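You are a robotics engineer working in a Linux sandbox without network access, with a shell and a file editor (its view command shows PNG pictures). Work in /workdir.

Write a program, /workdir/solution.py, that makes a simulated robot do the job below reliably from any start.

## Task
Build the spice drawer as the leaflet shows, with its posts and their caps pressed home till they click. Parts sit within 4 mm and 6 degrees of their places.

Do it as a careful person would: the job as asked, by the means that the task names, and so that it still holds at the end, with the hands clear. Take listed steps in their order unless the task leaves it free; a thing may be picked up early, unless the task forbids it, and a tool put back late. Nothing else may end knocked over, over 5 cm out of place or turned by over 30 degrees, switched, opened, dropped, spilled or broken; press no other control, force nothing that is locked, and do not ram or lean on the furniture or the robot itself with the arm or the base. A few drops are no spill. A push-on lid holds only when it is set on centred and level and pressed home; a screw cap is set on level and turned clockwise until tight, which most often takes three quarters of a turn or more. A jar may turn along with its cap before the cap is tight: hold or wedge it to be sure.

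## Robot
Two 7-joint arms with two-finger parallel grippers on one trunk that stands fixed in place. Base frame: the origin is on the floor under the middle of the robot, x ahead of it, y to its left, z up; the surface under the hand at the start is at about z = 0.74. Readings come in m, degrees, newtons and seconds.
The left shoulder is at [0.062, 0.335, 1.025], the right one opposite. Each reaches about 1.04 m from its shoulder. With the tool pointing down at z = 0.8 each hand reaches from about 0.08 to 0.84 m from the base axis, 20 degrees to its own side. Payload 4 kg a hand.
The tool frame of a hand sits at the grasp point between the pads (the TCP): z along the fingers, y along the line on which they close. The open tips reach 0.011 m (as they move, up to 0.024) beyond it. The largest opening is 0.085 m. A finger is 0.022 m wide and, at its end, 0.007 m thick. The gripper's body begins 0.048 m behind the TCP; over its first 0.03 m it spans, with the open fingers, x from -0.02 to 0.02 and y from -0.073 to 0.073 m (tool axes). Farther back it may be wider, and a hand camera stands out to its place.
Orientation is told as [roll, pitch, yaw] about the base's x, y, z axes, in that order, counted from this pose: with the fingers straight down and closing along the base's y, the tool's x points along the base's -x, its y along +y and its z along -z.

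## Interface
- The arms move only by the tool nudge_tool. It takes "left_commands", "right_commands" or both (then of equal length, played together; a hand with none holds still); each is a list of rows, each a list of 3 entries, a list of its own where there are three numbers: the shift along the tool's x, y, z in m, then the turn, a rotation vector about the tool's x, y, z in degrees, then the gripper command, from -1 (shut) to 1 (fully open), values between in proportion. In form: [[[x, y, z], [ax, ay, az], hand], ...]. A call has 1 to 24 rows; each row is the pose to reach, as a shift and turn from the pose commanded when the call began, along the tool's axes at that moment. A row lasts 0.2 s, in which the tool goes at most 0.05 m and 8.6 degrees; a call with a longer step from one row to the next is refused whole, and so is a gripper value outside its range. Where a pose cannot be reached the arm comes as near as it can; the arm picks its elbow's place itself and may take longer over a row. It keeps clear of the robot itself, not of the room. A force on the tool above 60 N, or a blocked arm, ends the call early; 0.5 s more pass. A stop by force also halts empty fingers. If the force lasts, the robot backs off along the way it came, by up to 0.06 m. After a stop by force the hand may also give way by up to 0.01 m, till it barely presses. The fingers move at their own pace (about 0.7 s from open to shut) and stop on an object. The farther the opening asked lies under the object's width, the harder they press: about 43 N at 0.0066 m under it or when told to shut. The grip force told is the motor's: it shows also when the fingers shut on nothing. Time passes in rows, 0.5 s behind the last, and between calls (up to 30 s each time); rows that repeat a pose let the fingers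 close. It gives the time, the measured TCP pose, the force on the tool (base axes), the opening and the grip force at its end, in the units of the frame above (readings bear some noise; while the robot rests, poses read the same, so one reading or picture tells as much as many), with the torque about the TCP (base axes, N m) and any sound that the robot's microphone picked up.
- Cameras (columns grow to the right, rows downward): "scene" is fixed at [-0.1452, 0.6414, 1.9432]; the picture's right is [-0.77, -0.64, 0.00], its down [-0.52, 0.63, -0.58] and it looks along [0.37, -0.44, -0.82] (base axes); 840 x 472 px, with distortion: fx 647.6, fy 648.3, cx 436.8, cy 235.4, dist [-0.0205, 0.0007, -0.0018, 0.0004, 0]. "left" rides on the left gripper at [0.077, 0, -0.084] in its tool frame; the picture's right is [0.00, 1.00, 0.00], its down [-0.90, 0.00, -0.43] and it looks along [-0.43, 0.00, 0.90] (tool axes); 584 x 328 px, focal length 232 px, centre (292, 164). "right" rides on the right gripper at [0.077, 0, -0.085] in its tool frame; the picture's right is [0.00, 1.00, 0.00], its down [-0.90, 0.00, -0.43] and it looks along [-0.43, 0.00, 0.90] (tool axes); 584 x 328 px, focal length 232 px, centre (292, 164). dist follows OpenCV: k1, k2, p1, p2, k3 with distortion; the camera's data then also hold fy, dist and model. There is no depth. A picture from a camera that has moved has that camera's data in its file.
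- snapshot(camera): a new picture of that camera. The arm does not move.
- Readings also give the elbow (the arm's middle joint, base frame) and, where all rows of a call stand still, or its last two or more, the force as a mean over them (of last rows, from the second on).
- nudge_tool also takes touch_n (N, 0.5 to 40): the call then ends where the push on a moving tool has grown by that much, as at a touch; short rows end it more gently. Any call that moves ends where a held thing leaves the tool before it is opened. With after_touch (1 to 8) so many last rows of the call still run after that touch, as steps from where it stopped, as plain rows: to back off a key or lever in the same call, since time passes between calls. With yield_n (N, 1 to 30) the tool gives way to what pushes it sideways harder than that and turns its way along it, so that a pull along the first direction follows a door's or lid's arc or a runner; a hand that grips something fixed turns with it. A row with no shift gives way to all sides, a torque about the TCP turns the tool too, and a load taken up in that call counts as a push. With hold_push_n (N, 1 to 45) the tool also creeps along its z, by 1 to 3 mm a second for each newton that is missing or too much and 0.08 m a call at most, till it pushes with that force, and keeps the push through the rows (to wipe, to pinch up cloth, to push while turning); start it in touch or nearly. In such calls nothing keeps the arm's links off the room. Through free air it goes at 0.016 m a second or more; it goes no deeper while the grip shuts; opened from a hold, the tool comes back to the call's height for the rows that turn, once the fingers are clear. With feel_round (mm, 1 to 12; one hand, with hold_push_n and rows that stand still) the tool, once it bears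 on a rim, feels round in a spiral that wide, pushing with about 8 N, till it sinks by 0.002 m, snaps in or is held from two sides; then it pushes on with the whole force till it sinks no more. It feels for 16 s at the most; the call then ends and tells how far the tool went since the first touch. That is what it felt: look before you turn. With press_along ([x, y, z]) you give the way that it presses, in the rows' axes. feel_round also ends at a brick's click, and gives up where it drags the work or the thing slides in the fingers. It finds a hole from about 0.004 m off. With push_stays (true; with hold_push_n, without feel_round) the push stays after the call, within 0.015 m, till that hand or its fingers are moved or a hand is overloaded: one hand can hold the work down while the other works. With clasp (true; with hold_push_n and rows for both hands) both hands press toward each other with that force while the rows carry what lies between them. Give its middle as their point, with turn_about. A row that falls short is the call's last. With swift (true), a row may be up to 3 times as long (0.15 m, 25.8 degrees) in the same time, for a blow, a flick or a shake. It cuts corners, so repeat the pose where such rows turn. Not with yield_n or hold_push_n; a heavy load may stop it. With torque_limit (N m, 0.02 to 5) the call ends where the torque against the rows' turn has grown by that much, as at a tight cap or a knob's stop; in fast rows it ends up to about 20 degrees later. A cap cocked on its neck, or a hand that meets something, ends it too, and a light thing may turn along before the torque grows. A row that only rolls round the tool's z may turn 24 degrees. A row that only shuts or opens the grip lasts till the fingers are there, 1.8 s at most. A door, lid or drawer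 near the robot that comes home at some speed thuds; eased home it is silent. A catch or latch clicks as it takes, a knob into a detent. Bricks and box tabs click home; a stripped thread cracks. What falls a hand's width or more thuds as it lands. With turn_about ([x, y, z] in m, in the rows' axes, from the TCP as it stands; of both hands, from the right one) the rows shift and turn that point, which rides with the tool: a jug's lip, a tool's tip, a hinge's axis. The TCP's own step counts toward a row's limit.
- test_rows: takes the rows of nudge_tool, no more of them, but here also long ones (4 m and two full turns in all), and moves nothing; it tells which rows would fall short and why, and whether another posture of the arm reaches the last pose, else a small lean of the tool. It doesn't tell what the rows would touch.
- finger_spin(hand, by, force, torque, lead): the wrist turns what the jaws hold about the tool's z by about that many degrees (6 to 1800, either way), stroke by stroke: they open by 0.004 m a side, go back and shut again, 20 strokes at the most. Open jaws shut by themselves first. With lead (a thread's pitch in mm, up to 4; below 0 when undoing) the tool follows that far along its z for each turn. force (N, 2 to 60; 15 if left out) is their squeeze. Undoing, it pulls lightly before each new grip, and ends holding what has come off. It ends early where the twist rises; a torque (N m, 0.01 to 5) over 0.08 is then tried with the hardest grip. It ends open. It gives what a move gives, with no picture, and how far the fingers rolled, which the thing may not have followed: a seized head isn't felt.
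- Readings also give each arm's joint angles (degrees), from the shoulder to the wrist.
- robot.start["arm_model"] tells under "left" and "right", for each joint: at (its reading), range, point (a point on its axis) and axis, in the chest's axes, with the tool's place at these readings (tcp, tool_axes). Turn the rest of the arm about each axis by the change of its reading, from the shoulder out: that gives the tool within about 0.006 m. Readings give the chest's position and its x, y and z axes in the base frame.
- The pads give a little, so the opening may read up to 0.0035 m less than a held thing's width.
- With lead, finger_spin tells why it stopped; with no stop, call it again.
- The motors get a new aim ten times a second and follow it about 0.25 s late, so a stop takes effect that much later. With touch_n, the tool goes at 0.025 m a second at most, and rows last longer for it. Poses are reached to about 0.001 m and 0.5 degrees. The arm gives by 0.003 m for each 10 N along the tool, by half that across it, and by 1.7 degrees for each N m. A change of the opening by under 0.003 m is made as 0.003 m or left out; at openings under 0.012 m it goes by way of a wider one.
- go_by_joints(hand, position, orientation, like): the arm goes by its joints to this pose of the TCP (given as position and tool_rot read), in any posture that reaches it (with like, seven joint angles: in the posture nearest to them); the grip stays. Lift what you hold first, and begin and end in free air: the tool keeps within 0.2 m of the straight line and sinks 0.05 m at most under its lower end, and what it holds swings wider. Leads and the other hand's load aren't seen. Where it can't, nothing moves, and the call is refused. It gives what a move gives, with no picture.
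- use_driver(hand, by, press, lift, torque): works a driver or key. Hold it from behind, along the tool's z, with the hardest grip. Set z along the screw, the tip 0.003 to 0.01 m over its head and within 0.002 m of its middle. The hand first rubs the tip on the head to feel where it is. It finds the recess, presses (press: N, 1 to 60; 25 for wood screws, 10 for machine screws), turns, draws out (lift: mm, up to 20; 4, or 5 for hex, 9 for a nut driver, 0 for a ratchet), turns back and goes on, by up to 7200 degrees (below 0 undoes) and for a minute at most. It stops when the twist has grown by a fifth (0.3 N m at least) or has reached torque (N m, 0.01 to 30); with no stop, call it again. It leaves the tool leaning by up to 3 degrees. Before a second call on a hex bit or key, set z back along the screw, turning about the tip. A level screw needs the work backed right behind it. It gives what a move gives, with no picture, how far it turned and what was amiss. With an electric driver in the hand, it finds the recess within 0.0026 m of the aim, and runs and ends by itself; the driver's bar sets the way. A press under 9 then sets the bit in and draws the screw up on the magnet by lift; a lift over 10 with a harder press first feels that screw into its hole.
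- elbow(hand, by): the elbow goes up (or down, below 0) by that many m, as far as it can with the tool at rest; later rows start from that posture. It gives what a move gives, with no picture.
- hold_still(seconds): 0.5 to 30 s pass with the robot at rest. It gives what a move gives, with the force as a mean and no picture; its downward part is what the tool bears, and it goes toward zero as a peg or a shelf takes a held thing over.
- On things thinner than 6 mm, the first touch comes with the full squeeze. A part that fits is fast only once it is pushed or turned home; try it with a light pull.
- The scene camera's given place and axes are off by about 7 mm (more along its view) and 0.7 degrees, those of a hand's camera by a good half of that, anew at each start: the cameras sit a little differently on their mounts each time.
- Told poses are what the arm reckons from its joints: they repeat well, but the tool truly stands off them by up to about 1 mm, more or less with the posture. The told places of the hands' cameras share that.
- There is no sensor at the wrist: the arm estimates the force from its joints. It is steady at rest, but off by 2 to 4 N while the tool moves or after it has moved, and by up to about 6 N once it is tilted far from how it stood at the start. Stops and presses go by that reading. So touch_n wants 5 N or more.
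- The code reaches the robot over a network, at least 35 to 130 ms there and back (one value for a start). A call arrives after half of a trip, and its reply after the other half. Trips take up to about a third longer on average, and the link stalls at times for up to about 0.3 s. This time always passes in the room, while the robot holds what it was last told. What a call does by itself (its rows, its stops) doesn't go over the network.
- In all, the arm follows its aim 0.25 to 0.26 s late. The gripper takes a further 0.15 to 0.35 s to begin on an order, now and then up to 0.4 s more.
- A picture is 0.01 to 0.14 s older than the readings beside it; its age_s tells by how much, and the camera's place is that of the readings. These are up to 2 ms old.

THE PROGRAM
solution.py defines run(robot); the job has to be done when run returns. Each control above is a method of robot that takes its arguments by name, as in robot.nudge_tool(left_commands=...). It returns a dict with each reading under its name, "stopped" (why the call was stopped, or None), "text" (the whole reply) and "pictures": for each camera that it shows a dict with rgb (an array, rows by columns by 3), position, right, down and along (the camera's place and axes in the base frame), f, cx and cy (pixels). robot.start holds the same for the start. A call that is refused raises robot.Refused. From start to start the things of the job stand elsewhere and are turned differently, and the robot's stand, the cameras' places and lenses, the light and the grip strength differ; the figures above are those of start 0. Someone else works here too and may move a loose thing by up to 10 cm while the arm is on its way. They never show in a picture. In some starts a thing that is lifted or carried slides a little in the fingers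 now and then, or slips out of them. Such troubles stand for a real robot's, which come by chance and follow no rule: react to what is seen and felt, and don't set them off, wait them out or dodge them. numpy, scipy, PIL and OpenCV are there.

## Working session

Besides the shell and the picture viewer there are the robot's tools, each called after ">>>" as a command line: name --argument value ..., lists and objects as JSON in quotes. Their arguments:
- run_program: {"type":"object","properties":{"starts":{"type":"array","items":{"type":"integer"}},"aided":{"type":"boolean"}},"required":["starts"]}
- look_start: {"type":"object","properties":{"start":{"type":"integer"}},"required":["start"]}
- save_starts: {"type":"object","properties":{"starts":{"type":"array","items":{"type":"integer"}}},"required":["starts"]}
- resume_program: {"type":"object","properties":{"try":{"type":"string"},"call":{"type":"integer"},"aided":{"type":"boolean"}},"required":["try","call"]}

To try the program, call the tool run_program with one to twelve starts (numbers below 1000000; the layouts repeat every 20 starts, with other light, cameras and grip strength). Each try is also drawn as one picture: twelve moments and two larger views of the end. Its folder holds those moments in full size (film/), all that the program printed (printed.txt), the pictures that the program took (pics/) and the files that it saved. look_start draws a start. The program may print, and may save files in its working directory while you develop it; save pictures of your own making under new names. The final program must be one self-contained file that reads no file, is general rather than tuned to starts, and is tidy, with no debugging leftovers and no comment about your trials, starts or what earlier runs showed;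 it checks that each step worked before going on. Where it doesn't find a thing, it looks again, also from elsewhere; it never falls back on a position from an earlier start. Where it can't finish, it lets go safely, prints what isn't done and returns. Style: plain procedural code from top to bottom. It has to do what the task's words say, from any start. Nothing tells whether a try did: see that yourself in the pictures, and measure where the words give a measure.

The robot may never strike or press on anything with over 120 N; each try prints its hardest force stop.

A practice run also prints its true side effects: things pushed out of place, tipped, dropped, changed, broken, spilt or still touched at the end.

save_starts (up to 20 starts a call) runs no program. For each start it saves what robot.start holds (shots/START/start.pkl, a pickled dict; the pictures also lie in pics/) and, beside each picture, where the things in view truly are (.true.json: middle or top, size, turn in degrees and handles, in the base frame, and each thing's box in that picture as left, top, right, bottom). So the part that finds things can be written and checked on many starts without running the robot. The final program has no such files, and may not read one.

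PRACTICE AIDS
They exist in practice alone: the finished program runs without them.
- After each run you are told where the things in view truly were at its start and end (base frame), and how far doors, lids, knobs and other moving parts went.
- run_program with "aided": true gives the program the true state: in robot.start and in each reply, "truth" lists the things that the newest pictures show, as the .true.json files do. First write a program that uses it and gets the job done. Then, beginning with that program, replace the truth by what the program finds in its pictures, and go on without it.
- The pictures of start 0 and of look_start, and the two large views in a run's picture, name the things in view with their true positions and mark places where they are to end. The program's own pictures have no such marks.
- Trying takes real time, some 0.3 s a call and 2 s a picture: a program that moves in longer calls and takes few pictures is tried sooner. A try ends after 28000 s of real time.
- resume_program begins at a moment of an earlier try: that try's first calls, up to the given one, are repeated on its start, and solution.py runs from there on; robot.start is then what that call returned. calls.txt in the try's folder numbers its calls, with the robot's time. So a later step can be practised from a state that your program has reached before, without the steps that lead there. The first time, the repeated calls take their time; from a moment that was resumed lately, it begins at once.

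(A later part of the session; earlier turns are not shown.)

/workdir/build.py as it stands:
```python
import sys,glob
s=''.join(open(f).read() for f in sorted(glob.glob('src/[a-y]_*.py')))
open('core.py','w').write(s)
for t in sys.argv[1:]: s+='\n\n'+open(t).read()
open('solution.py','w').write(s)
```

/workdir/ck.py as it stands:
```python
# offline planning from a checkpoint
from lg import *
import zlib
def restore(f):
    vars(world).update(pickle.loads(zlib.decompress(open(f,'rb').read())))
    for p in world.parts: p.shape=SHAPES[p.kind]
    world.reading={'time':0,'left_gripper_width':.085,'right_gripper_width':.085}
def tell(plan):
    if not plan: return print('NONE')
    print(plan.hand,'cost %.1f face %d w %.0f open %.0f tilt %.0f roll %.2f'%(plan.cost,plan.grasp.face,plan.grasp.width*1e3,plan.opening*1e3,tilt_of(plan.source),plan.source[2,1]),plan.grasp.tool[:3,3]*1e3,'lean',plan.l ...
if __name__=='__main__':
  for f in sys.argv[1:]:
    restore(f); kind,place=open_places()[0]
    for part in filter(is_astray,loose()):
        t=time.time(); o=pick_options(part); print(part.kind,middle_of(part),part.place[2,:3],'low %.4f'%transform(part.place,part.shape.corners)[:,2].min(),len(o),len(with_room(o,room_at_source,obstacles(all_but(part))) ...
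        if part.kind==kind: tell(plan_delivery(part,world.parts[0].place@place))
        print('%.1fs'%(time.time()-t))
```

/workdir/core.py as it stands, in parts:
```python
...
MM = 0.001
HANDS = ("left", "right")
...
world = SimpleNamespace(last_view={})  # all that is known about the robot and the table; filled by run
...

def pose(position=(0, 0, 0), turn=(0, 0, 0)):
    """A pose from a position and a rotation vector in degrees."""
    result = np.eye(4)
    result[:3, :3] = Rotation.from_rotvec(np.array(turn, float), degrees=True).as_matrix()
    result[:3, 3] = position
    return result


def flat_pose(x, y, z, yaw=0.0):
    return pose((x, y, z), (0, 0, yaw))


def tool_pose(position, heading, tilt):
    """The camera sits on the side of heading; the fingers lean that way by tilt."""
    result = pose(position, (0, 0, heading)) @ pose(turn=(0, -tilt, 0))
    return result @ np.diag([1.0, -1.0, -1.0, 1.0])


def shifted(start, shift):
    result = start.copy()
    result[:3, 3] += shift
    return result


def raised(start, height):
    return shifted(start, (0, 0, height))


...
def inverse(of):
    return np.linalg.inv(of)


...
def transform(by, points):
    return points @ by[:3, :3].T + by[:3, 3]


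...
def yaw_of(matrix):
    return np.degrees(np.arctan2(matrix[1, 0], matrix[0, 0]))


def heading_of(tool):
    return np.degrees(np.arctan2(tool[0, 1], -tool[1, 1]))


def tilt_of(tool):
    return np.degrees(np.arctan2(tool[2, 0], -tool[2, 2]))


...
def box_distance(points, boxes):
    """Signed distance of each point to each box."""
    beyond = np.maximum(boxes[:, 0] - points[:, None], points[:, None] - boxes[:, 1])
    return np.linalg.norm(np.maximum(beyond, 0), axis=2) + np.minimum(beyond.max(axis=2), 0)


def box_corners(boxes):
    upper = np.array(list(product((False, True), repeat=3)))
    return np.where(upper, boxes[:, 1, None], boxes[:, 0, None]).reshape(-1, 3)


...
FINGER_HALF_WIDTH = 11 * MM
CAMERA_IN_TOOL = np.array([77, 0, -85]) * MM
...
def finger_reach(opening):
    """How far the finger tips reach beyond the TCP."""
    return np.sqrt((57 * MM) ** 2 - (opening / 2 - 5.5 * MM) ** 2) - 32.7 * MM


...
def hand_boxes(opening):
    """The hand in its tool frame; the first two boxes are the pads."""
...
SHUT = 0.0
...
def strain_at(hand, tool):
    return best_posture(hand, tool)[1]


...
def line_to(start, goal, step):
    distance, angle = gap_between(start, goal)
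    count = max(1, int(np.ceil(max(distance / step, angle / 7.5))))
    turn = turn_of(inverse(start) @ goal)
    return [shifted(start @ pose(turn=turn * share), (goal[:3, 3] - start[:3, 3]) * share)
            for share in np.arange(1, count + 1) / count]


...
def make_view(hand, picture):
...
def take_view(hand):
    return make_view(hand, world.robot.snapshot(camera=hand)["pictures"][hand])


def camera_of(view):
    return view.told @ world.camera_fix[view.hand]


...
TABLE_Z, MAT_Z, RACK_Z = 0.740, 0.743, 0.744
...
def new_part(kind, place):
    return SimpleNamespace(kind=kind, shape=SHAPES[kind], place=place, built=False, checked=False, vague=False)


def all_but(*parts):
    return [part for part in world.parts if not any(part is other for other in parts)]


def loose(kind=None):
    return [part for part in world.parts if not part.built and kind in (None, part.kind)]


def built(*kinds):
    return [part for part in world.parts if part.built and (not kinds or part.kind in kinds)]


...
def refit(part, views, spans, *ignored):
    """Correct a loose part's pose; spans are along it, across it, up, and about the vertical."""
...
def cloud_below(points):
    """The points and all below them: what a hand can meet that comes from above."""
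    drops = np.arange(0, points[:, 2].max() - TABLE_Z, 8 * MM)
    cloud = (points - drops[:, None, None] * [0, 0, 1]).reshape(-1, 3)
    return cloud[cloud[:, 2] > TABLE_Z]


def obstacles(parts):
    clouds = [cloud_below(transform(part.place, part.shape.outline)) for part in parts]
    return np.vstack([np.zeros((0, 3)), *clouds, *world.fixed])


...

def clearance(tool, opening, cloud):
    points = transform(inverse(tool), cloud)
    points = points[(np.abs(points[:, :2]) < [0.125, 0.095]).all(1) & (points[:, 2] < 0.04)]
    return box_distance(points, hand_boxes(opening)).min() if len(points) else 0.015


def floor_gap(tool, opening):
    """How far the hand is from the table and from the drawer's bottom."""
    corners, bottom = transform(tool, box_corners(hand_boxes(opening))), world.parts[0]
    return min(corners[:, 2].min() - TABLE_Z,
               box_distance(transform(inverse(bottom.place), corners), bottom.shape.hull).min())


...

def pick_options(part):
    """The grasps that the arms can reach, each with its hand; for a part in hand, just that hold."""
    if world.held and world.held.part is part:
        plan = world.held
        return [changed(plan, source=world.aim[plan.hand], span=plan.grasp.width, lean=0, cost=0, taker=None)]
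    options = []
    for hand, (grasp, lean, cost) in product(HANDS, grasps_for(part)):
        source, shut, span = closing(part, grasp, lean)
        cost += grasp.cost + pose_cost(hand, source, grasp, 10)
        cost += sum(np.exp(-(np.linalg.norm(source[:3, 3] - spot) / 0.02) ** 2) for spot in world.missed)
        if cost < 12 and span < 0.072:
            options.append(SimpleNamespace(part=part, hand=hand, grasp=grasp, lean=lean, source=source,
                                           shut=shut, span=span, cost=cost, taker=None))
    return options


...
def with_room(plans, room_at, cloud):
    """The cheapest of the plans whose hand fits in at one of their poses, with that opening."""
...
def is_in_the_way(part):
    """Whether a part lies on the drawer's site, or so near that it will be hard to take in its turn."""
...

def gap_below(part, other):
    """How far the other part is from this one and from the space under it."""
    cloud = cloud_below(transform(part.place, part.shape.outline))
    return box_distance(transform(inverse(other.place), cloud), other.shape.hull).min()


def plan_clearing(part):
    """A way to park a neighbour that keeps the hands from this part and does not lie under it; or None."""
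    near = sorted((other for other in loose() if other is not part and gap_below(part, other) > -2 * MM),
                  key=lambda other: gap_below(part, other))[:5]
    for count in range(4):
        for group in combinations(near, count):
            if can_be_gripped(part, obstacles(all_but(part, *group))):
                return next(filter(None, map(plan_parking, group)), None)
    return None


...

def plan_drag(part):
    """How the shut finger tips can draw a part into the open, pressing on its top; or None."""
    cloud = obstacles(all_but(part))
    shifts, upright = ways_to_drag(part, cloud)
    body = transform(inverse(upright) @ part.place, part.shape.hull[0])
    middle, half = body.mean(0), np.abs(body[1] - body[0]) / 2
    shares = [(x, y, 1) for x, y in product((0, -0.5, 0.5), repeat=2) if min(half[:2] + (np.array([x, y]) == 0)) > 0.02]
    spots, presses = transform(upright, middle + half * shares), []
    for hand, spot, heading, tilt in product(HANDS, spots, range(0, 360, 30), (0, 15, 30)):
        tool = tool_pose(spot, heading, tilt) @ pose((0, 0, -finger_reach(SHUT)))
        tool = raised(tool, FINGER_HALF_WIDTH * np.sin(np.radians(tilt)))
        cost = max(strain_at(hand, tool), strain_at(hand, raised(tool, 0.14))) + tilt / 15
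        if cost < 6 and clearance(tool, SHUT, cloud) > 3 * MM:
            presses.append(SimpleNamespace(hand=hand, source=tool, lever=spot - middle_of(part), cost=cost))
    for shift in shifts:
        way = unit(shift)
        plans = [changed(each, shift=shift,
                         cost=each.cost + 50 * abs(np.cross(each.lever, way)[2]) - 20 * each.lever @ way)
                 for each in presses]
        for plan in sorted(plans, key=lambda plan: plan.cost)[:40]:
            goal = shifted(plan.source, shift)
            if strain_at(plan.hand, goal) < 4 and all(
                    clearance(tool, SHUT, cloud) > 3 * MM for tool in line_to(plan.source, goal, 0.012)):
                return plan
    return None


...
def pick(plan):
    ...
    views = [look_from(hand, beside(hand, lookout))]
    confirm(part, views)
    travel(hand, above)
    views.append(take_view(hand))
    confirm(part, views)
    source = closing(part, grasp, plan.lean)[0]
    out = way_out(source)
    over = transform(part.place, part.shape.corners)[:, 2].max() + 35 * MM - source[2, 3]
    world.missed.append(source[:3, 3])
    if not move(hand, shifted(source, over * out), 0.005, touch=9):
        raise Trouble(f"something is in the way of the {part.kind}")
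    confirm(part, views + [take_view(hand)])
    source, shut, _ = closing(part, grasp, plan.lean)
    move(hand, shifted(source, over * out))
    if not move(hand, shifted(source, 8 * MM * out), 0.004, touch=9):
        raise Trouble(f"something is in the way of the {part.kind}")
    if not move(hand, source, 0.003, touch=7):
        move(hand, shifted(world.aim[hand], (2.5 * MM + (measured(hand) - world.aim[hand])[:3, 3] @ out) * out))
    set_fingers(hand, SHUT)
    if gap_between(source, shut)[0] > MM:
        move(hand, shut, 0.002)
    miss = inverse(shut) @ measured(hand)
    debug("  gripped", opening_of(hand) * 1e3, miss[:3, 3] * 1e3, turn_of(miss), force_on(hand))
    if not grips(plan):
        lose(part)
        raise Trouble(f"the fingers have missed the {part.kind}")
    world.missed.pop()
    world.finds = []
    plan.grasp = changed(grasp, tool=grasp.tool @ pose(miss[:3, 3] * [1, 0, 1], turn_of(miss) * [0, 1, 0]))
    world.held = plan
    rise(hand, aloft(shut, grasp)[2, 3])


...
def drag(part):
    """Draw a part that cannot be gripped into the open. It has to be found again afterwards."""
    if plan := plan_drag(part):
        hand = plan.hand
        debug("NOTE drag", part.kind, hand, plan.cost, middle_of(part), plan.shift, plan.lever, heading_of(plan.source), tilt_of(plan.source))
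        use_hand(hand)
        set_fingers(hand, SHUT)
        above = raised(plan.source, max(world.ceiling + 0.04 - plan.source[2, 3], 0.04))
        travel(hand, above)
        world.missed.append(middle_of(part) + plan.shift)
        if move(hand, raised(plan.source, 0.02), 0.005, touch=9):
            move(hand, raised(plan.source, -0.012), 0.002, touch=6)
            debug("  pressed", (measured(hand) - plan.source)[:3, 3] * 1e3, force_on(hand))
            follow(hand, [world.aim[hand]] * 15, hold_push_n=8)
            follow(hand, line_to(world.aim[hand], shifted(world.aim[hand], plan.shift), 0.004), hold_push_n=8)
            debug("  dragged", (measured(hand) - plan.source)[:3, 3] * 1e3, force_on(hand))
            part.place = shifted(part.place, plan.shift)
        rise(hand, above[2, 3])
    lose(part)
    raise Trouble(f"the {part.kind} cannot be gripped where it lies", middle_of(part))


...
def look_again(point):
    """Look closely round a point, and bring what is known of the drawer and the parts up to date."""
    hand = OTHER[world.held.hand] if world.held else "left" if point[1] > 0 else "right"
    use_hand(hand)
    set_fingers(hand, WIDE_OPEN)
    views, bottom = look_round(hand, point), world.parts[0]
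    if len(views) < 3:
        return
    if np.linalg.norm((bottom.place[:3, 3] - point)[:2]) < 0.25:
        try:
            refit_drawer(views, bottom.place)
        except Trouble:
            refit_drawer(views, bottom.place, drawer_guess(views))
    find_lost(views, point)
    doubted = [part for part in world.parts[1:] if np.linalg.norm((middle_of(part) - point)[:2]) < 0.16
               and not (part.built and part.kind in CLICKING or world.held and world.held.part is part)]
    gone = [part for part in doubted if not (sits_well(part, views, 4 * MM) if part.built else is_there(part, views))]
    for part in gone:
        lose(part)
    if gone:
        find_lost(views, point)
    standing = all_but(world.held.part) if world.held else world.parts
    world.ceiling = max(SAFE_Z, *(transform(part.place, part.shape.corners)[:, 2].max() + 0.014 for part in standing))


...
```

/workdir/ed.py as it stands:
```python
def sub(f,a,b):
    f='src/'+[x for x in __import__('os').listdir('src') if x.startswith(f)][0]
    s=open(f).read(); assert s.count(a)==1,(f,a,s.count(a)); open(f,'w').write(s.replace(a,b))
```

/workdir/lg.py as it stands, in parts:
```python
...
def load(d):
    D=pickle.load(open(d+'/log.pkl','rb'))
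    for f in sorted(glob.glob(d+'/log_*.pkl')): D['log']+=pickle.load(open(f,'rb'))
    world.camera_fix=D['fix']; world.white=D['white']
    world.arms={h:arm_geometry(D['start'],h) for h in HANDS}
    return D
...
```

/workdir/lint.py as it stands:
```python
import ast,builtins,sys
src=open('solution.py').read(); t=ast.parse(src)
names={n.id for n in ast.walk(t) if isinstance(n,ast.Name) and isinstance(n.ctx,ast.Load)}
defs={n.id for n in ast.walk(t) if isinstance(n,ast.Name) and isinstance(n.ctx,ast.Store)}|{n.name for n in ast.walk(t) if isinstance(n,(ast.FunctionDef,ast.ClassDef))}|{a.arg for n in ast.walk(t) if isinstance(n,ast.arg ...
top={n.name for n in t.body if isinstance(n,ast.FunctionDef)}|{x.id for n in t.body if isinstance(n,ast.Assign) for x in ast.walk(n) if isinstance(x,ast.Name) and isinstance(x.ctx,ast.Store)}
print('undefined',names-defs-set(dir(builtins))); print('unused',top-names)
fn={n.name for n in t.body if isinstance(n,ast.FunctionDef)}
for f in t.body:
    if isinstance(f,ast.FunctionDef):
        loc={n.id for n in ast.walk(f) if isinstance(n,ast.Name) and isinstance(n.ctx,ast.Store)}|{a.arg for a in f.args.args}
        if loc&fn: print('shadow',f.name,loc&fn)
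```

```bash
cd /workdir; cat > pm.py <<'E'
# pm.py RUN t0 t1 [step] : montage of a run's pictures by time
import sys,glob,re,cv2,json,numpy as np
d=sys.argv[1]; a,b=float(sys.argv[2]),float(sys.argv[3]); st=int(sys.argv[4]) if len(sys.argv)>4 else 1
T=[(int(l.split()[0]),float(l.split()[1])) for l in open(d+'/calls.txt') if 'snapshot' in l]
fs=sorted((int(re.findall(r'(\d+)_',f.split('/')[-1])[0]),f) for f in glob.glob(d+'/pics/*.png'))[-len(T):]
sel=[(n,t,f) for (n,t),(_,f) in zip(T,fs) if a<=t<=b][::st][:30]; ims=[]
for n,t,f in sel:
    im=cv2.resize(cv2.imread(f),(390,219),interpolation=cv2.INTER_AREA); cv2.putText(im,'%d %s %s'%(n,f.split('_')[-1][:1],t),(3,14),0,0.5,(0,255,255),1); ims.append(im)
    print(n,t,f.split('/')[-1],json.load(open(f[:-3]+'json'))['position'])
ims+=[ims[0]*0]*(-len(ims)%5)
cv2.imwrite('o.png',np.vstack([np.hstack(ims[i:i+5]) for i in range(0,len(ims),5)]))
E
python3 pm.py runs/034_start310 1488 1735; sed -n 985,1030p runs/034_start310/calls.txt | awk '{printf "%s %s %s; ",$1,$2,substr($4,1,2)}'
```

```text
964 1489.0 1025_left.png [0.4953, 0.1352, 0.999]
965 1489.2 1026_right.png [0.6903, -0.0033, 1.0385]
977 1524.5 1038_right.png [0.5327, 0.002, 1.0608]
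979 1526.9 1040_right.png [0.5319, -0.1076, 1.0424]
981 1530.2 1043_right.png [0.629, -0.0519, 1.0413]
983 1532.2 1045_right.png [0.6286, 0.0569, 1.0404]
985 1534.3 1047_right.png [0.5346, 0.1112, 1.041]
987 1537.0 1049_right.png [0.4395, 0.0568, 1.0412]
989 1542.3 1051_right.png [0.4384, -0.0527, 1.041]
1006 1614.6 1069_right.png [0.707, -0.205, 1.0602]
1008 1616.3 1071_right.png [0.7073, -0.3152, 1.0426]
1011 1621.9 1074_right.png [0.8042, -0.261, 1.0405]
1013 1624.2 1076_right.png [0.8038, -0.1525, 1.0402]
1015 1627.1 1078_right.png [0.7099, -0.0976, 1.0409]
1018 1631.3 1081_right.png [0.6147, -0.1524, 1.0427]
1023 1643.6 1086_right.png [0.6139, -0.2603, 1.0424]
1027 1667.5 1090_right.png [0.7063, -0.1125, 1.0105]
1029 1668.8 1092_right.png [0.7399, -0.1874, 0.9907]
1039 1690.2 1102_right.png [0.6814, -0.211, 1.0603]
1041 1692.0 1104_right.png [0.6815, -0.3208, 1.0426]
1043 1695.4 1106_right.png [0.777, -0.2666, 1.0417]
1045 1698.5 1109_right.png [0.7781, -0.1587, 1.0411]
1047 1701.0 1111_right.png [0.6838, -0.1041, 1.0411]
1050 1705.4 1114_right.png [0.5888, -0.158, 1.0423]
1055 1718.1 1119_right.png [0.5882, -0.2672, 1.0424]
1059 1728.8 1123_right.png [0.7057, -0.1126, 1.01]
1061 1730.1 1125_right.png [0.7393, -0.1871, 0.9902]
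985 1534.3 sn; 986 1537.0 go; 987 1537.0 sn; 988 1542.2 go; 989 1542.3 sn; 990 1573.8 nu; 991 1576.0 go; 992 1578.2 go; 993 1583.3 nu; 994 1587.3 nu; 995 1590.9 nu; 996 1595.5 nu; 997 1597.6 nu; 998 1598.8 nu; 999 1601.0 go; 1000 1603.5 go; 1001 1606.2 go; 1002 1607.8 nu; 1003 1610.5 go; 1004 1612.6 go; 1005 1614.5 go; 1006 1614.6 sn; 1007 1616.3 go; 1008 1616.3 sn; 1009 1619.0 go; 1010 1621.8 go; 1011 1621.9 sn; 1012 1624.1 go; 1013 1624.2 sn; 1014 1627.0 go; 1015 1627.1 sn; 1016 1629.2 go; 1017 1631.2 go; 1018 1631.3 sn; 1019 1634.2 go; 1020 1637.6 go; 1021 1640.3 go; 1022 1643.5 go; 1023 1643.6 sn; 1024 1659.6 nu; 1025 1663.6 go; 1026 1667.4 go; 1027 1667.5 sn; 1028 1668.7 go; 1029 1668.8 sn; 1030 1673.2 nu; 
```

View /workdir/o.png

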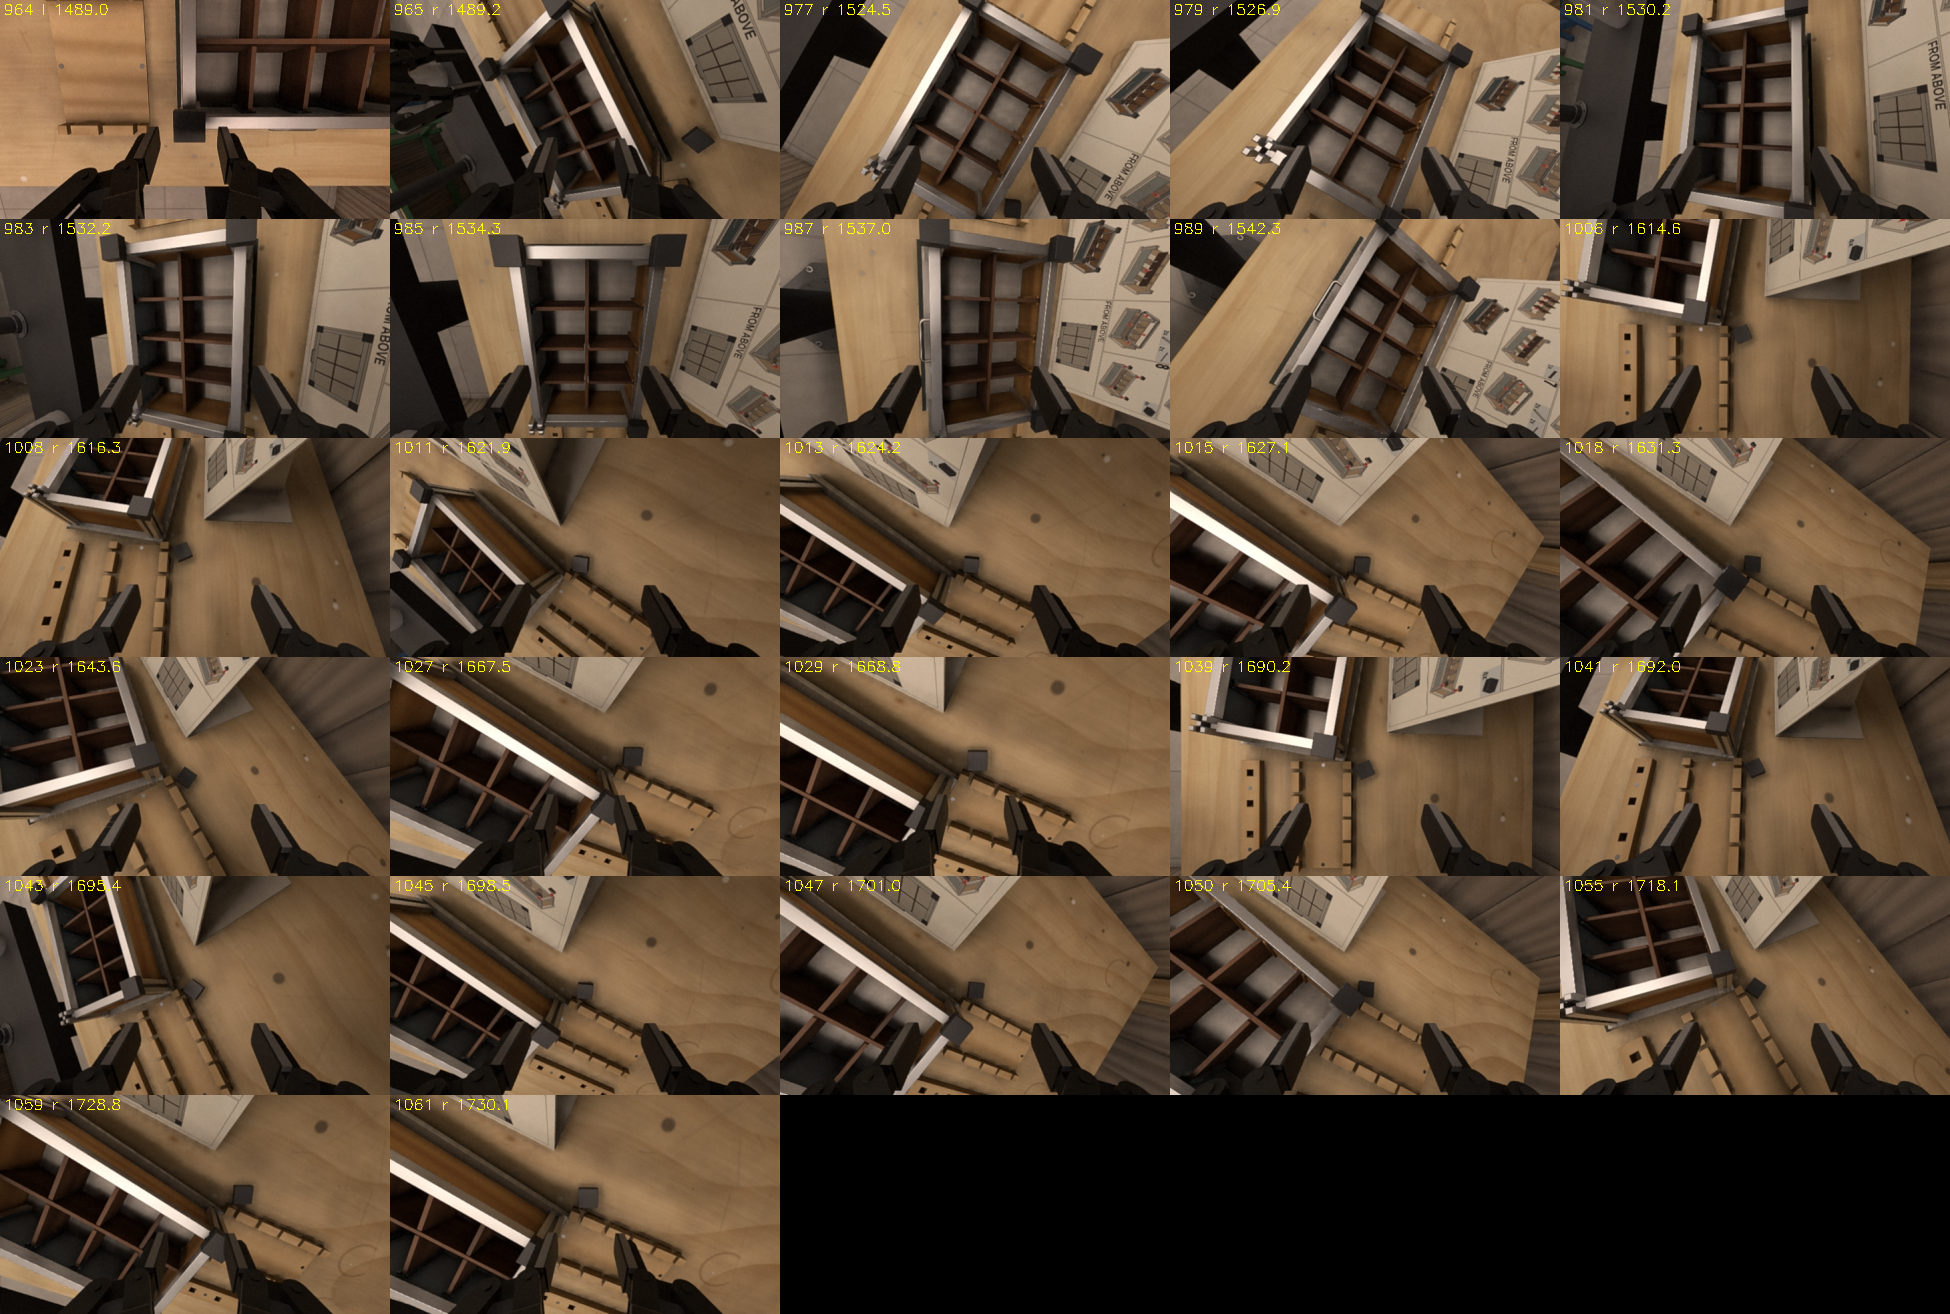

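```bash
cd /workdir; export OMP_NUM_THREADS=1; grep -E "BUILD cap|^.{6} cap|CK" runs/035_start310/debug.txt | tail -14 | cut -c1-200; grep -E "^.{6} cap" runs/035_start310/debug.txt; cat > t53.py <<'E'
from ck import *
import glob
fs=sorted(glob.glob('runs/035_start310/ck_*.pkl'))
for f in [fs[0]]+fs[-4:]:
    restore(f); print(f)
    for part in loose('cap'):
        cloud=obstacles(all_but(part)); o=with_room(pick_options(part),room_at_source,cloud)
        print(part.place[:3,3],yaw_of(part.place),len(o),sorted((round(float(x.cost),1),x.hand[0],int(heading_of(x.source)),int(tilt_of(x.source)),round(x.opening,3),round(float(clearance(x.source,x.opening,cloud)),4)) for x in o)[:4], is_in_the_way(part) if f==fs[0] else '')
E
python3 t53.py
```

```text
CK 638 1063.0
CK 680 1129.3
CK 728 1202.8
CK 766 1252.6
CK 805 1305.0
CK 846 1363.3
CK 888 1424.8
1424.8 BUILD cap right 0.596 [ 0.71 -0.45] to [0.62 0.14] heading 96.006 tilt 15.0 [-4.84  0.   27.49] 0.047 
CK 935 1489.9
1489.9 BUILD cap right 0.54 [ 0.52 -0.5 ] to [ 0.62 -0.14] heading -72.215 tilt 5.0 [ 1.56 -0.   26.31] 0.047 
CK 980 1548.6
1548.6 BUILD cap right 0.644 [ 0.38 -0.37] to [0.45 0.14] heading 138.504 tilt 5.0 [-1.56  0.   26.31] 0.047 
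CK 1022 1613.4
1613.4 BUILD cap left 0.663 [ 0.39 -0.07] to [ 0.45 -0.14] heading -17.074 tilt 15.0 [ 0.    4.84 27.49] 0.047 
 156.2 cap 0.71 365 [ 0.4  -0.07  0.74] 73.057
 156.2 cap 0.88 309 [ 0.52 -0.5   0.74] 107.785
 156.2 cap 0.798 233 [ 0.38 -0.37  0.74] 138.88
 156.2 cap 0.851 329 [ 0.71 -0.45  0.74] 96.006
runs/035_start310/ck_0088.pkl
[ 0.39 -0.07  0.74] 73.05661509751246 75 [(0.0, 'l', -16, 5, np.float64(0.047), 0.0145), (0.0, 'l', 163, 4, np.float64(0.047), 0.0134), (0.0, 'r', -16, 5, np.float64(0.047), 0.0145), (0.0, 'r', 163, 4, np.float64(0.047), 0.0134)] False
[ 0.52 -0.5   0.74] 107.78458453220652 31 [(0.0, 'r', -72, 5, np.float64(0.047), 0.0317), (0.0, 'r', 17, 5, np.float64(0.047), 0.0415), (0.1, 'r', -72, 15, np.float64(0.047), 0.0119), (0.1, 'r', 107, 14, np.float64(0.047), 0.0337)] False
[ 0.38 -0.37  0.74] 138.8800926438311 20 [(0.2, 'l', -41, 15, np.float64(0.047), 0.0139), (0.5, 'l', -41, 25, np.float64(0.047), 0.0192), (1.1, 'l', -41, 35, np.float64(0.047), 0.0206), (1.2, 'r', 48, 14, np.float64(0.047), 0.0069)] False
[ 0.71 -0.45  0.74] 96.00630755406321 13 [(0.0, 'r', -83, 4, np.float64(0.047), 0.0279), (0.0, 'r', 96, 5, np.float64(0.047), 0.0345), (0.1, 'r', -83, 14, np.float64(0.047), 0.0199), (0.2, 'r', 96, 15, np.float64(0.047), 0.0388)] False
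runs/035_start310/ck_0888.pkl
[ 0.39 -0.07  0.74] 72.9255146568395 16 [(0.4, 'l', -17, 15, np.float64(0.047), 0.0077), (0.4, 'r', -17, 15, np.float64(0.047), 0.0077), (0.5, 'l', -17, 25, np.float64(0.047), 0.0116), (0.6, 'r', -17, 25, np.float64(0.047), 0.0116)] 
[ 0.52 -0.5   0.74] 107.78458453220652 39 [(0.0, 'r', -72, 5, np.float64(0.047), 0.0543), (0.0, 'r', 17, 5, np.float64(0.047), 0.0415), (0.0, 'r', 107, 4, np.float64(0.047), 0.061), (0.1, 'r', -72, 15, np.float64(0.047), 0.0482)] 
[ 0.38 -0.37  0.74] 138.5037942905518 44 [(0.1, 'r', 138, 4, np.float64(0.047), 0.0157), (0.1, 'r', 138, 14, np.float64(0.047), 0.0134), (0.2, 'l', -41, 15, np.float64(0.047), 0.0175), (0.4, 'r', -41, 5, np.float64(0.047), 0.0168)] 
[ 0.71 -0.45  0.74] 96.00630755406321 28 [(0.0, 'r', -83, 4, np.float64(0.047), 0.0279), (0.0, 'r', 6, 5, np.float64(0.047), 0.0397), (0.0, 'r', 96, 5, np.float64(0.047), 0.0345), (0.1, 'r', -83, 14, np.float64(0.047), 0.0223)] 
runs/035_start310/ck_0935.pkl
[ 0.39 -0.07  0.74] 72.9255146568395 20 [(0.3, 'l', -17, 15, np.float64(0.047), 0.0087), (0.3, 'r', -17, 15, np.float64(0.047), 0.0087), (0.5, 'l', -17, 25, np.float64(0.047), 0.0124), (0.6, 'r', -17, 25, np.float64(0.047), 0.0124)] 
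[ 0.52 -0.5   0.74] 107.78458453220652 39 [(0.0, 'r', -72, 5, np.float64(0.047), 0.0543), (0.0, 'r', 17, 5, np.float64(0.047), 0.0415), (0.0, 'r', 107, 4, np.float64(0.047), 0.061), (0.1, 'r', -72, 15, np.float64(0.047), 0.0482)] 
[ 0.38 -0.37  0.74] 138.5037942905518 44 [(0.1, 'r', 138, 4, np.float64(0.047), 0.0157), (0.1, 'r', 138, 14, np.float64(0.047), 0.0134), (0.2, 'l', -41, 15, np.float64(0.047), 0.0175), (0.4, 'r', -41, 5, np.float64(0.047), 0.0168)] 
runs/035_start310/ck_0980.pkl
[ 0.39 -0.07  0.74] 72.9255146568395 20 [(0.2, 'l', -17, 15, np.float64(0.047), 0.0094), (0.2, 'r', -17, 15, np.float64(0.047), 0.0094), (0.5, 'l', -17, 25, np.float64(0.047), 0.0131), (0.6, 'r', -17, 25, np.float64(0.047), 0.0131)] 
[ 0.38 -0.37  0.74] 138.5037942905518 44 [(0.1, 'r', 138, 4, np.float64(0.047), 0.0157), (0.1, 'r', 138, 14, np.float64(0.047), 0.0134), (0.2, 'l', -41, 15, np.float64(0.047), 0.0175), (0.4, 'r', -41, 5, np.float64(0.047), 0.0168)] 
runs/035_start310/ck_1022.pkl
[ 0.39 -0.07  0.74] 72.9255146568395 20 [(0.2, 'l', -17, 15, np.float64(0.047), 0.0095), (0.2, 'r', -17, 15, np.float64(0.047), 0.0095), (0.5, 'l', -17, 25, np.float64(0.047), 0.0133), (0.6, 'r', -17, 25, np.float64(0.047), 0.0133)] 
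```

```bash
cd /workdir; export OMP_NUM_THREADS=1; cat > t54.py <<'E'
from ck import *
import json
restore('runs/035_start310/ck_1022.pkl')
cap=loose('cap')[0]
views=[]
world.reading.update({h+'_position':[0,0,2] for h in HANDS}); world.reading.update({h+'_tool_rot':[0,0,0] for h in HANDS})
for n in (1026,1038,1040,1043,1045,1047):
    f='runs/034_start310/pics/%d_right'%n; pic=json.load(open(f+'.json')); pic['rgb']=cv2.imread(f+'.png')[...,::-1]
    views.append(make_view('right',pic))
v=views[0]; c=camera_of(v); px=np.array([697-390,139])*584/390; ray=c[:3,:3]@np.r_[(px-v.centre)/v.focal,1]; p=c[:3,3]+ray*(0.754-c[2,3])/ray[2]; print(p)
best=max((refit(new_part('cap',flat_pose(*p[:2],0.74,y)),views,np.array([5,5,0,4])*MM,cap) for y in range(0,90,15)),key=lambda r:r.merit)
cap.place=best.place; print(best.share,cap.place[:3,3],yaw_of(cap.place))
print([ (p.place[:3,3]) for p in built('cap')])
o=pick_options(cap); cloud=obstacles(all_but(cap)); print(len(o),len(with_room(o,room_at_source,cloud)))
plan=plan_drag(cap); print(plan.hand,plan.source[:3,3],heading_of(plan.source),tilt_of(plan.source),plan.shift)
for t in line_to(plan.source,shifted(plan.source,plan.shift),0.012):
    pts=transform(inverse(t),cloud); d=box_distance(pts,hand_boxes(SHUT)); i,j=np.unravel_index(d.argmin(),d.shape); print('%.1f'%(d.min()*1e3),j,cloud[i])
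print(hand_boxes(SHUT)*1e3)
E
python3 t54.py
```

```text
[ 0.69 -0.13  0.75]
0.44518272425249167 [ 0.69 -0.13  0.74] 25.099506936642488
[array([ 0.62, -0.14,  0.84]), array([0.45, 0.14, 0.84]), array([0.62, 0.14, 0.84])]
42 0
right [ 0.69 -0.13  0.78] 150.0 0.0 [ 0.01 -0.08  0.  ]
3.5 13 [ 0.62 -0.12  0.85]
3.5 13 [ 0.61 -0.12  0.85]
3.5 13 [ 0.61 -0.12  0.85]
3.5 13 [ 0.61 -0.12  0.85]
3.5 13 [ 0.62 -0.12  0.85]
3.5 13 [ 0.61 -0.15  0.85]
3.5 13 [ 0.62 -0.15  0.85]
[[[ -11.     -7.    -13.97]
  [  11.     -0.     24.03]]

 [[ -11.      0.    -13.97]
  [  11.      7.     24.03]]

 [[ -12.    -13.    -13.97]
  [  12.     -2.     18.03]]

 [[ -12.      2.    -13.97]
  [  12.     13.     18.03]]

 [[ -18.    -31.    -33.97]
  [  18.     -0.    -14.97]]

 [[ -18.      0.    -33.97]
  [  18.     31.    -14.97]]

 [[ -20.    -46.    -50.97]
  [  20.     -2.    -31.97]]

 [[ -20.      2.    -50.97]
  [  20.     46.    -31.97]]

 [[ -20.    -63.   -100.  ]
  [  20.      0.    -47.97]]

 [[ -20.      0.   -100.  ]
  [  20.     63.    -47.97]]

 [[ -20.    -42.   -100.  ]
  [  20.     42.    -48.  ]]

 [[ -39.    -42.   -200.  ]
  [  39.     42.    -98.  ]]

 [[ -61.    -18.   -119.  ]
  [ -30.     18.    -79.  ]]

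 [[  58.    -22.   -116.  ]
  [ 108.     22.    -80.  ]]

 [[  30.    -46.   -170.  ]
  [ 100.     46.   -105.  ]]

 [[ -55.    -55.   -330.  ]
  [  55.     55.   -200.  ]]]
```

```bash
cd /workdir; export OMP_NUM_THREADS=1; cat > /tmp/e.py <<'E'
from ed import sub
sub('g_','''    if np.linalg.norm((bottom.place[:3, 3] - point)[:2]) < 0.25:
''','''    if gap_to(bottom, [[*point[:2], TABLE_Z]]) < 0.16:
''')
sub('e_','''def gap_below(part, other):
    """How far the other part is from this one and from the space under it."""
    cloud = cloud_below(transform(part.place, part.shape.outline))
    return box_distance(transform(inverse(other.place), cloud), other.shape.hull).min()


''','')
sub('e_','''    near = sorted((other for other in loose() if other is not part and gap_below(part, other) > -2 * MM),
                  key=lambda other: gap_below(part, other))[:5]
''','''    under = cloud_below(transform(part.place, part.shape.outline))
    near = sorted((other for other in loose() if other is not part and gap_to(other, under) > -2 * MM),
                  key=lambda other: gap_to(other, under))[:5]
''')
sub('e_','''def clearance(tool, opening, cloud):''','''def gap_to(part, points):
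    return box_distance(transform(inverse(part.place), np.asarray(points)), part.shape.hull).min()


def clearance(tool, opening, cloud):''')
sub('e_','''    corners, bottom = transform(tool, box_corners(hand_boxes(opening))), world.parts[0]
    return min(corners[:, 2].min() - TABLE_Z,
               box_distance(transform(inverse(bottom.place), corners), bottom.shape.hull).min())
''','''    corners = transform(tool, box_corners(hand_boxes(opening)))
    return min(corners[:, 2].min() - TABLE_Z, gap_to(world.parts[0], corners))
''')
sub('e_','''def pick_options(part):''','''def marks_of(tool):
    """Where the TCP and the camera are; by these a pose that has failed is known again."""
    return list(transform(tool, np.array([np.zeros(3), CAMERA_IN_TOOL])))


def pick_options(part):''')
sub('e_','''        cost += sum(np.exp(-(np.linalg.norm(source[:3, 3] - spot) / 0.02) ** 2) for spot in world.missed)
''','''        cost += sum(0.7 * np.exp(-(np.linalg.norm(mark - spot) / 0.025) ** 2)
                    for mark, spot in product(marks_of(source), world.missed))
''')
sub('f_','''    world.missed.append(source[:3, 3])
''','''    world.missed += marks_of(source)
''')
sub('f_','''    world.missed.pop()
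    world.finds = []
''','''    world.missed, world.finds = world.missed[:-2], []
''')
sub('e_','''        for plan in sorted(plans, key=lambda plan: plan.cost)[:40]:
            goal = shifted(plan.source, shift)
            if strain_at(plan.hand, goal) < 4 and all(
                    clearance(tool, SHUT, cloud) > 3 * MM for tool in line_to(plan.source, goal, 0.012)):
                return plan
    return None
''','''        for plan in sorted(plans, key=lambda plan: plan.cost)[:40]:
            goal = shifted(plan.source, shift)
            if strain_at(plan.hand, goal) < 4 and all(
                    may_press(tool, cloud, sag) for tool in line_to(plan.source, goal, 0.012)):
                return plan
    return None
''')
sub('e_','''        if cost < 6 and clearance(tool, SHUT, cloud) > 3 * MM:
''','''        if cost < 6 and may_press(tool, cloud, sag):
''')
sub('e_','''def plan_drag(part):
''','''def may_press(tool, cloud, sag):
    """Whether the shut hand is clear of other things here, even if it sinks so far."""
    return clearance(raised(tool, -sag), SHUT, cloud) > 3 * MM


def plan_drag(part, sag):
''')
sub('f_','''    if plan := plan_drag(part):''','''    if plan := plan_drag(part, 0.014) or plan_drag(part, 0.004):''')
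E
python3 /tmp/e.py; python3 build.py dbg.py; python3 lint.py; sed -i 's/plan=plan_drag(cap)/plan=plan_drag(cap,0.014)/; /^print(hand_boxes/d' t54.py; python3 t54.py
```

```text
undefined set()
unused {'run'}
[ 0.69 -0.13  0.75]
0.44518272425249167 [ 0.69 -0.13  0.74] 25.099506936642488
[array([ 0.62, -0.14,  0.84]), array([0.45, 0.14, 0.84]), array([0.62, 0.14, 0.84])]
42 0Traceback (most recent call last):
  File "/workdir/t54.py", line 15, in <module>
    plan=plan_drag(cap,0.014); print(plan.hand,plan.source[:3,3],heading_of(plan.source),tilt_of(plan.source),plan.shift)
                                     ^^^^^^^^^
AttributeError: 'NoneType' object has no attribute 'hand'
```

```bash
cd /workdir; export OMP_NUM_THREADS=1; cat >> t54.py <<'E'
E
python3 - <<'E'
s=open('/workdir/t54.py').read()
s=s[:s.index('plan=plan_drag')]+'''
for heading in range(0,360,30):
  row=[]
  for tilt in (0,7,15,30):
    tool=tool_pose(cap.place[:3,3]+[0,0,0.014],heading,tilt)@pose((0,0,-finger_reach(SHUT))); tool=raised(tool,FINGER_HALF_WIDTH*np.sin(np.radians(tilt)))
    pts=transform(inverse(tool),cloud); d=box_distance(pts,hand_boxes(SHUT)); i,j=np.unravel_index(d.argmin(),d.shape)
    row.append('%5.1f %5.1f box%2d %s'%(max(strain_at('right',tool),strain_at('right',raised(tool,.14))),d.min()*1e3,j,cloud[i]))
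  print(heading,*row,sep=' | ')
for sag in (0.014,0.009,0.004):
  plan=plan_drag(cap,sag); print(sag,plan and (plan.hand,plan.source[:3,3],heading_of(plan.source),tilt_of(plan.source),plan.shift))
'''
open('/workdir/t54.py','w').write(s)
E
python3 t54.py
```

```text
[ 0.69 -0.13  0.75]
0.44518272425249167 [ 0.69 -0.13  0.74] 25.099506936642488
[array([ 0.62, -0.14,  0.84]), array([0.45, 0.14, 0.84]), array([0.62, 0.14, 0.84])]
42 0
0 |   0.0 -11.9 box13 [ 0.79 -0.13  0.88] |   0.0  -3.5 box12 [ 0.63 -0.12  0.85] |   0.0  -8.5 box12 [ 0.61 -0.12  0.85] |   0.0 -15.8 box10 [ 0.64 -0.12  0.85]
30 |   0.0  -5.6 box13 [ 0.79 -0.08  0.87] |   0.0  -3.4 box12 [ 0.63 -0.15  0.85] |   0.0  -5.6 box12 [ 0.63 -0.15  0.85] |   0.2 -20.0 box 8 [ 0.64 -0.12  0.84]
60 |   0.0   0.2 box 8 [ 0.64 -0.12  0.84] |   0.0  -8.8 box 8 [ 0.64 -0.12  0.85] |   0.0 -14.7 box 8 [ 0.64 -0.13  0.85] |   0.1 -20.0 box 8 [ 0.64 -0.15  0.84]
90 |   0.0  -5.9 box 8 [ 0.64 -0.12  0.85] |   0.0  -5.9 box 8 [ 0.64 -0.13  0.85] |   0.0  -5.9 box 8 [ 0.64 -0.14  0.84] |   0.0  -1.8 box 8 [ 0.64 -0.15  0.83]
120 |   0.0  -5.2 box 8 [ 0.64 -0.15  0.85] |   0.0  -0.7 box 8 [ 0.64 -0.15  0.83] |   0.0  -1.9 box 9 [ 0.76 -0.13  0.82] |   inf  -7.6 box 9 [ 0.77 -0.16  0.85]
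150 |   0.0   3.5 box13 [ 0.63 -0.12  0.85] |   0.3  10.0 box12 [ 0.77 -0.16  0.85] |   inf  -1.2 box12 [ 0.77 -0.16  0.85] |   inf -15.0 box11 [ 0.79 -0.16  0.89]
180 |   0.2   3.5 box13 [ 0.61 -0.12  0.85] |   inf   8.2 box12 [ 0.77 -0.14  0.85] |   inf  -4.2 box12 [ 0.78 -0.13  0.86] |   inf -40.2 box15 [ 0.86 -0.13  1.02]
210 |   1.4   3.5 box13 [ 0.61 -0.15  0.85] |   inf   9.7 box12 [ 0.77 -0.11  0.85] |   inf   0.1 box12 [ 0.77 -0.1   0.85] |   inf -28.9 box15 [ 0.86 -0.06  1.02]
240 |   0.1   0.2 box 9 [ 0.64 -0.12  0.84] |   0.4   3.9 box 8 [ 0.76 -0.14  0.82] |   inf  -1.0 box 8 [ 0.76 -0.13  0.82] |   inf  -8.6 box 8 [ 0.77 -0.11  0.83]
270 |   0.0  -5.9 box 9 [ 0.64 -0.12  0.85] |   0.0  -5.9 box 9 [ 0.64 -0.12  0.85] |   0.4  -5.9 box 9 [ 0.64 -0.12  0.85] |   inf   2.7 box 9 [ 0.63 -0.06  0.84]
300 |   0.0  -5.2 box 9 [ 0.64 -0.15  0.85] |   0.0  -9.6 box 9 [ 0.64 -0.14  0.85] |   0.0 -14.0 box 9 [ 0.64 -0.13  0.85] |   0.0 -15.2 box 9 [ 0.63 -0.11  0.84]
330 |   0.0  -4.9 box14 [ 0.79 -0.14  0.89] |   0.0   2.2 box12 [ 0.64 -0.12  0.85] |   0.0  -7.8 box 9 [ 0.64 -0.15  0.85] |   0.0 -20.0 box 9 [ 0.63 -0.14  0.84]
0.014 None
0.009 None
0.004 None
```

```bash
cd /workdir; export OMP_NUM_THREADS=1; cat > /tmp/e.py <<'E'
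from ed import sub
sub('e_','''    """How far below a part's top the finger tips may go, in mm, best first."""
    if height > 40:
        return {"post": [36, 20, 8], "front": [21]}.get(kind, [32, 24, 17])
    return [min(height - 2, 24)] if height > 8 else [height + 5, height - 1]
''','''    """How far below a part's top the finger tips may go, in mm, each with a cost."""
    if height > 40:
        return {"post": {36: 0, 20: 0.8, 8: 1.4}, "front": {21: 0}}.get(kind, {32: 0, 24: 0.4, 17: 0.75})
    return {min(height - 2, 24): 0, 7: 2} if height > 9 else {height + 5: 0, height - 1: 0.3}
''')
sub('e_','(depths[0] - depth) / 20','depths[depth]')
sub('e_','range(0, 360, 30), (0, 15, 30)):','range(0, 360, 30), (0, 7, 15, 30)):')
E
python3 /tmp/e.py; python3 build.py dbg.py; python3 t54.py | grep -v "|"
```

```text
[ 0.69 -0.13  0.75]
0.44518272425249167 [ 0.69 -0.13  0.74] 25.099506936642488
[array([ 0.62, -0.14,  0.84]), array([0.45, 0.14, 0.84]), array([0.62, 0.14, 0.84])]
84 0
0.014 None
0.009 ('right', array([ 0.7 , -0.13,  0.78]), np.float64(150.0), np.float64(7.0), array([ 0.01, -0.05,  0.  ]))
0.004 ('right', array([ 0.7 , -0.13,  0.78]), np.float64(150.0), np.float64(7.0), array([-0.01, -0.06,  0.  ]))
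```

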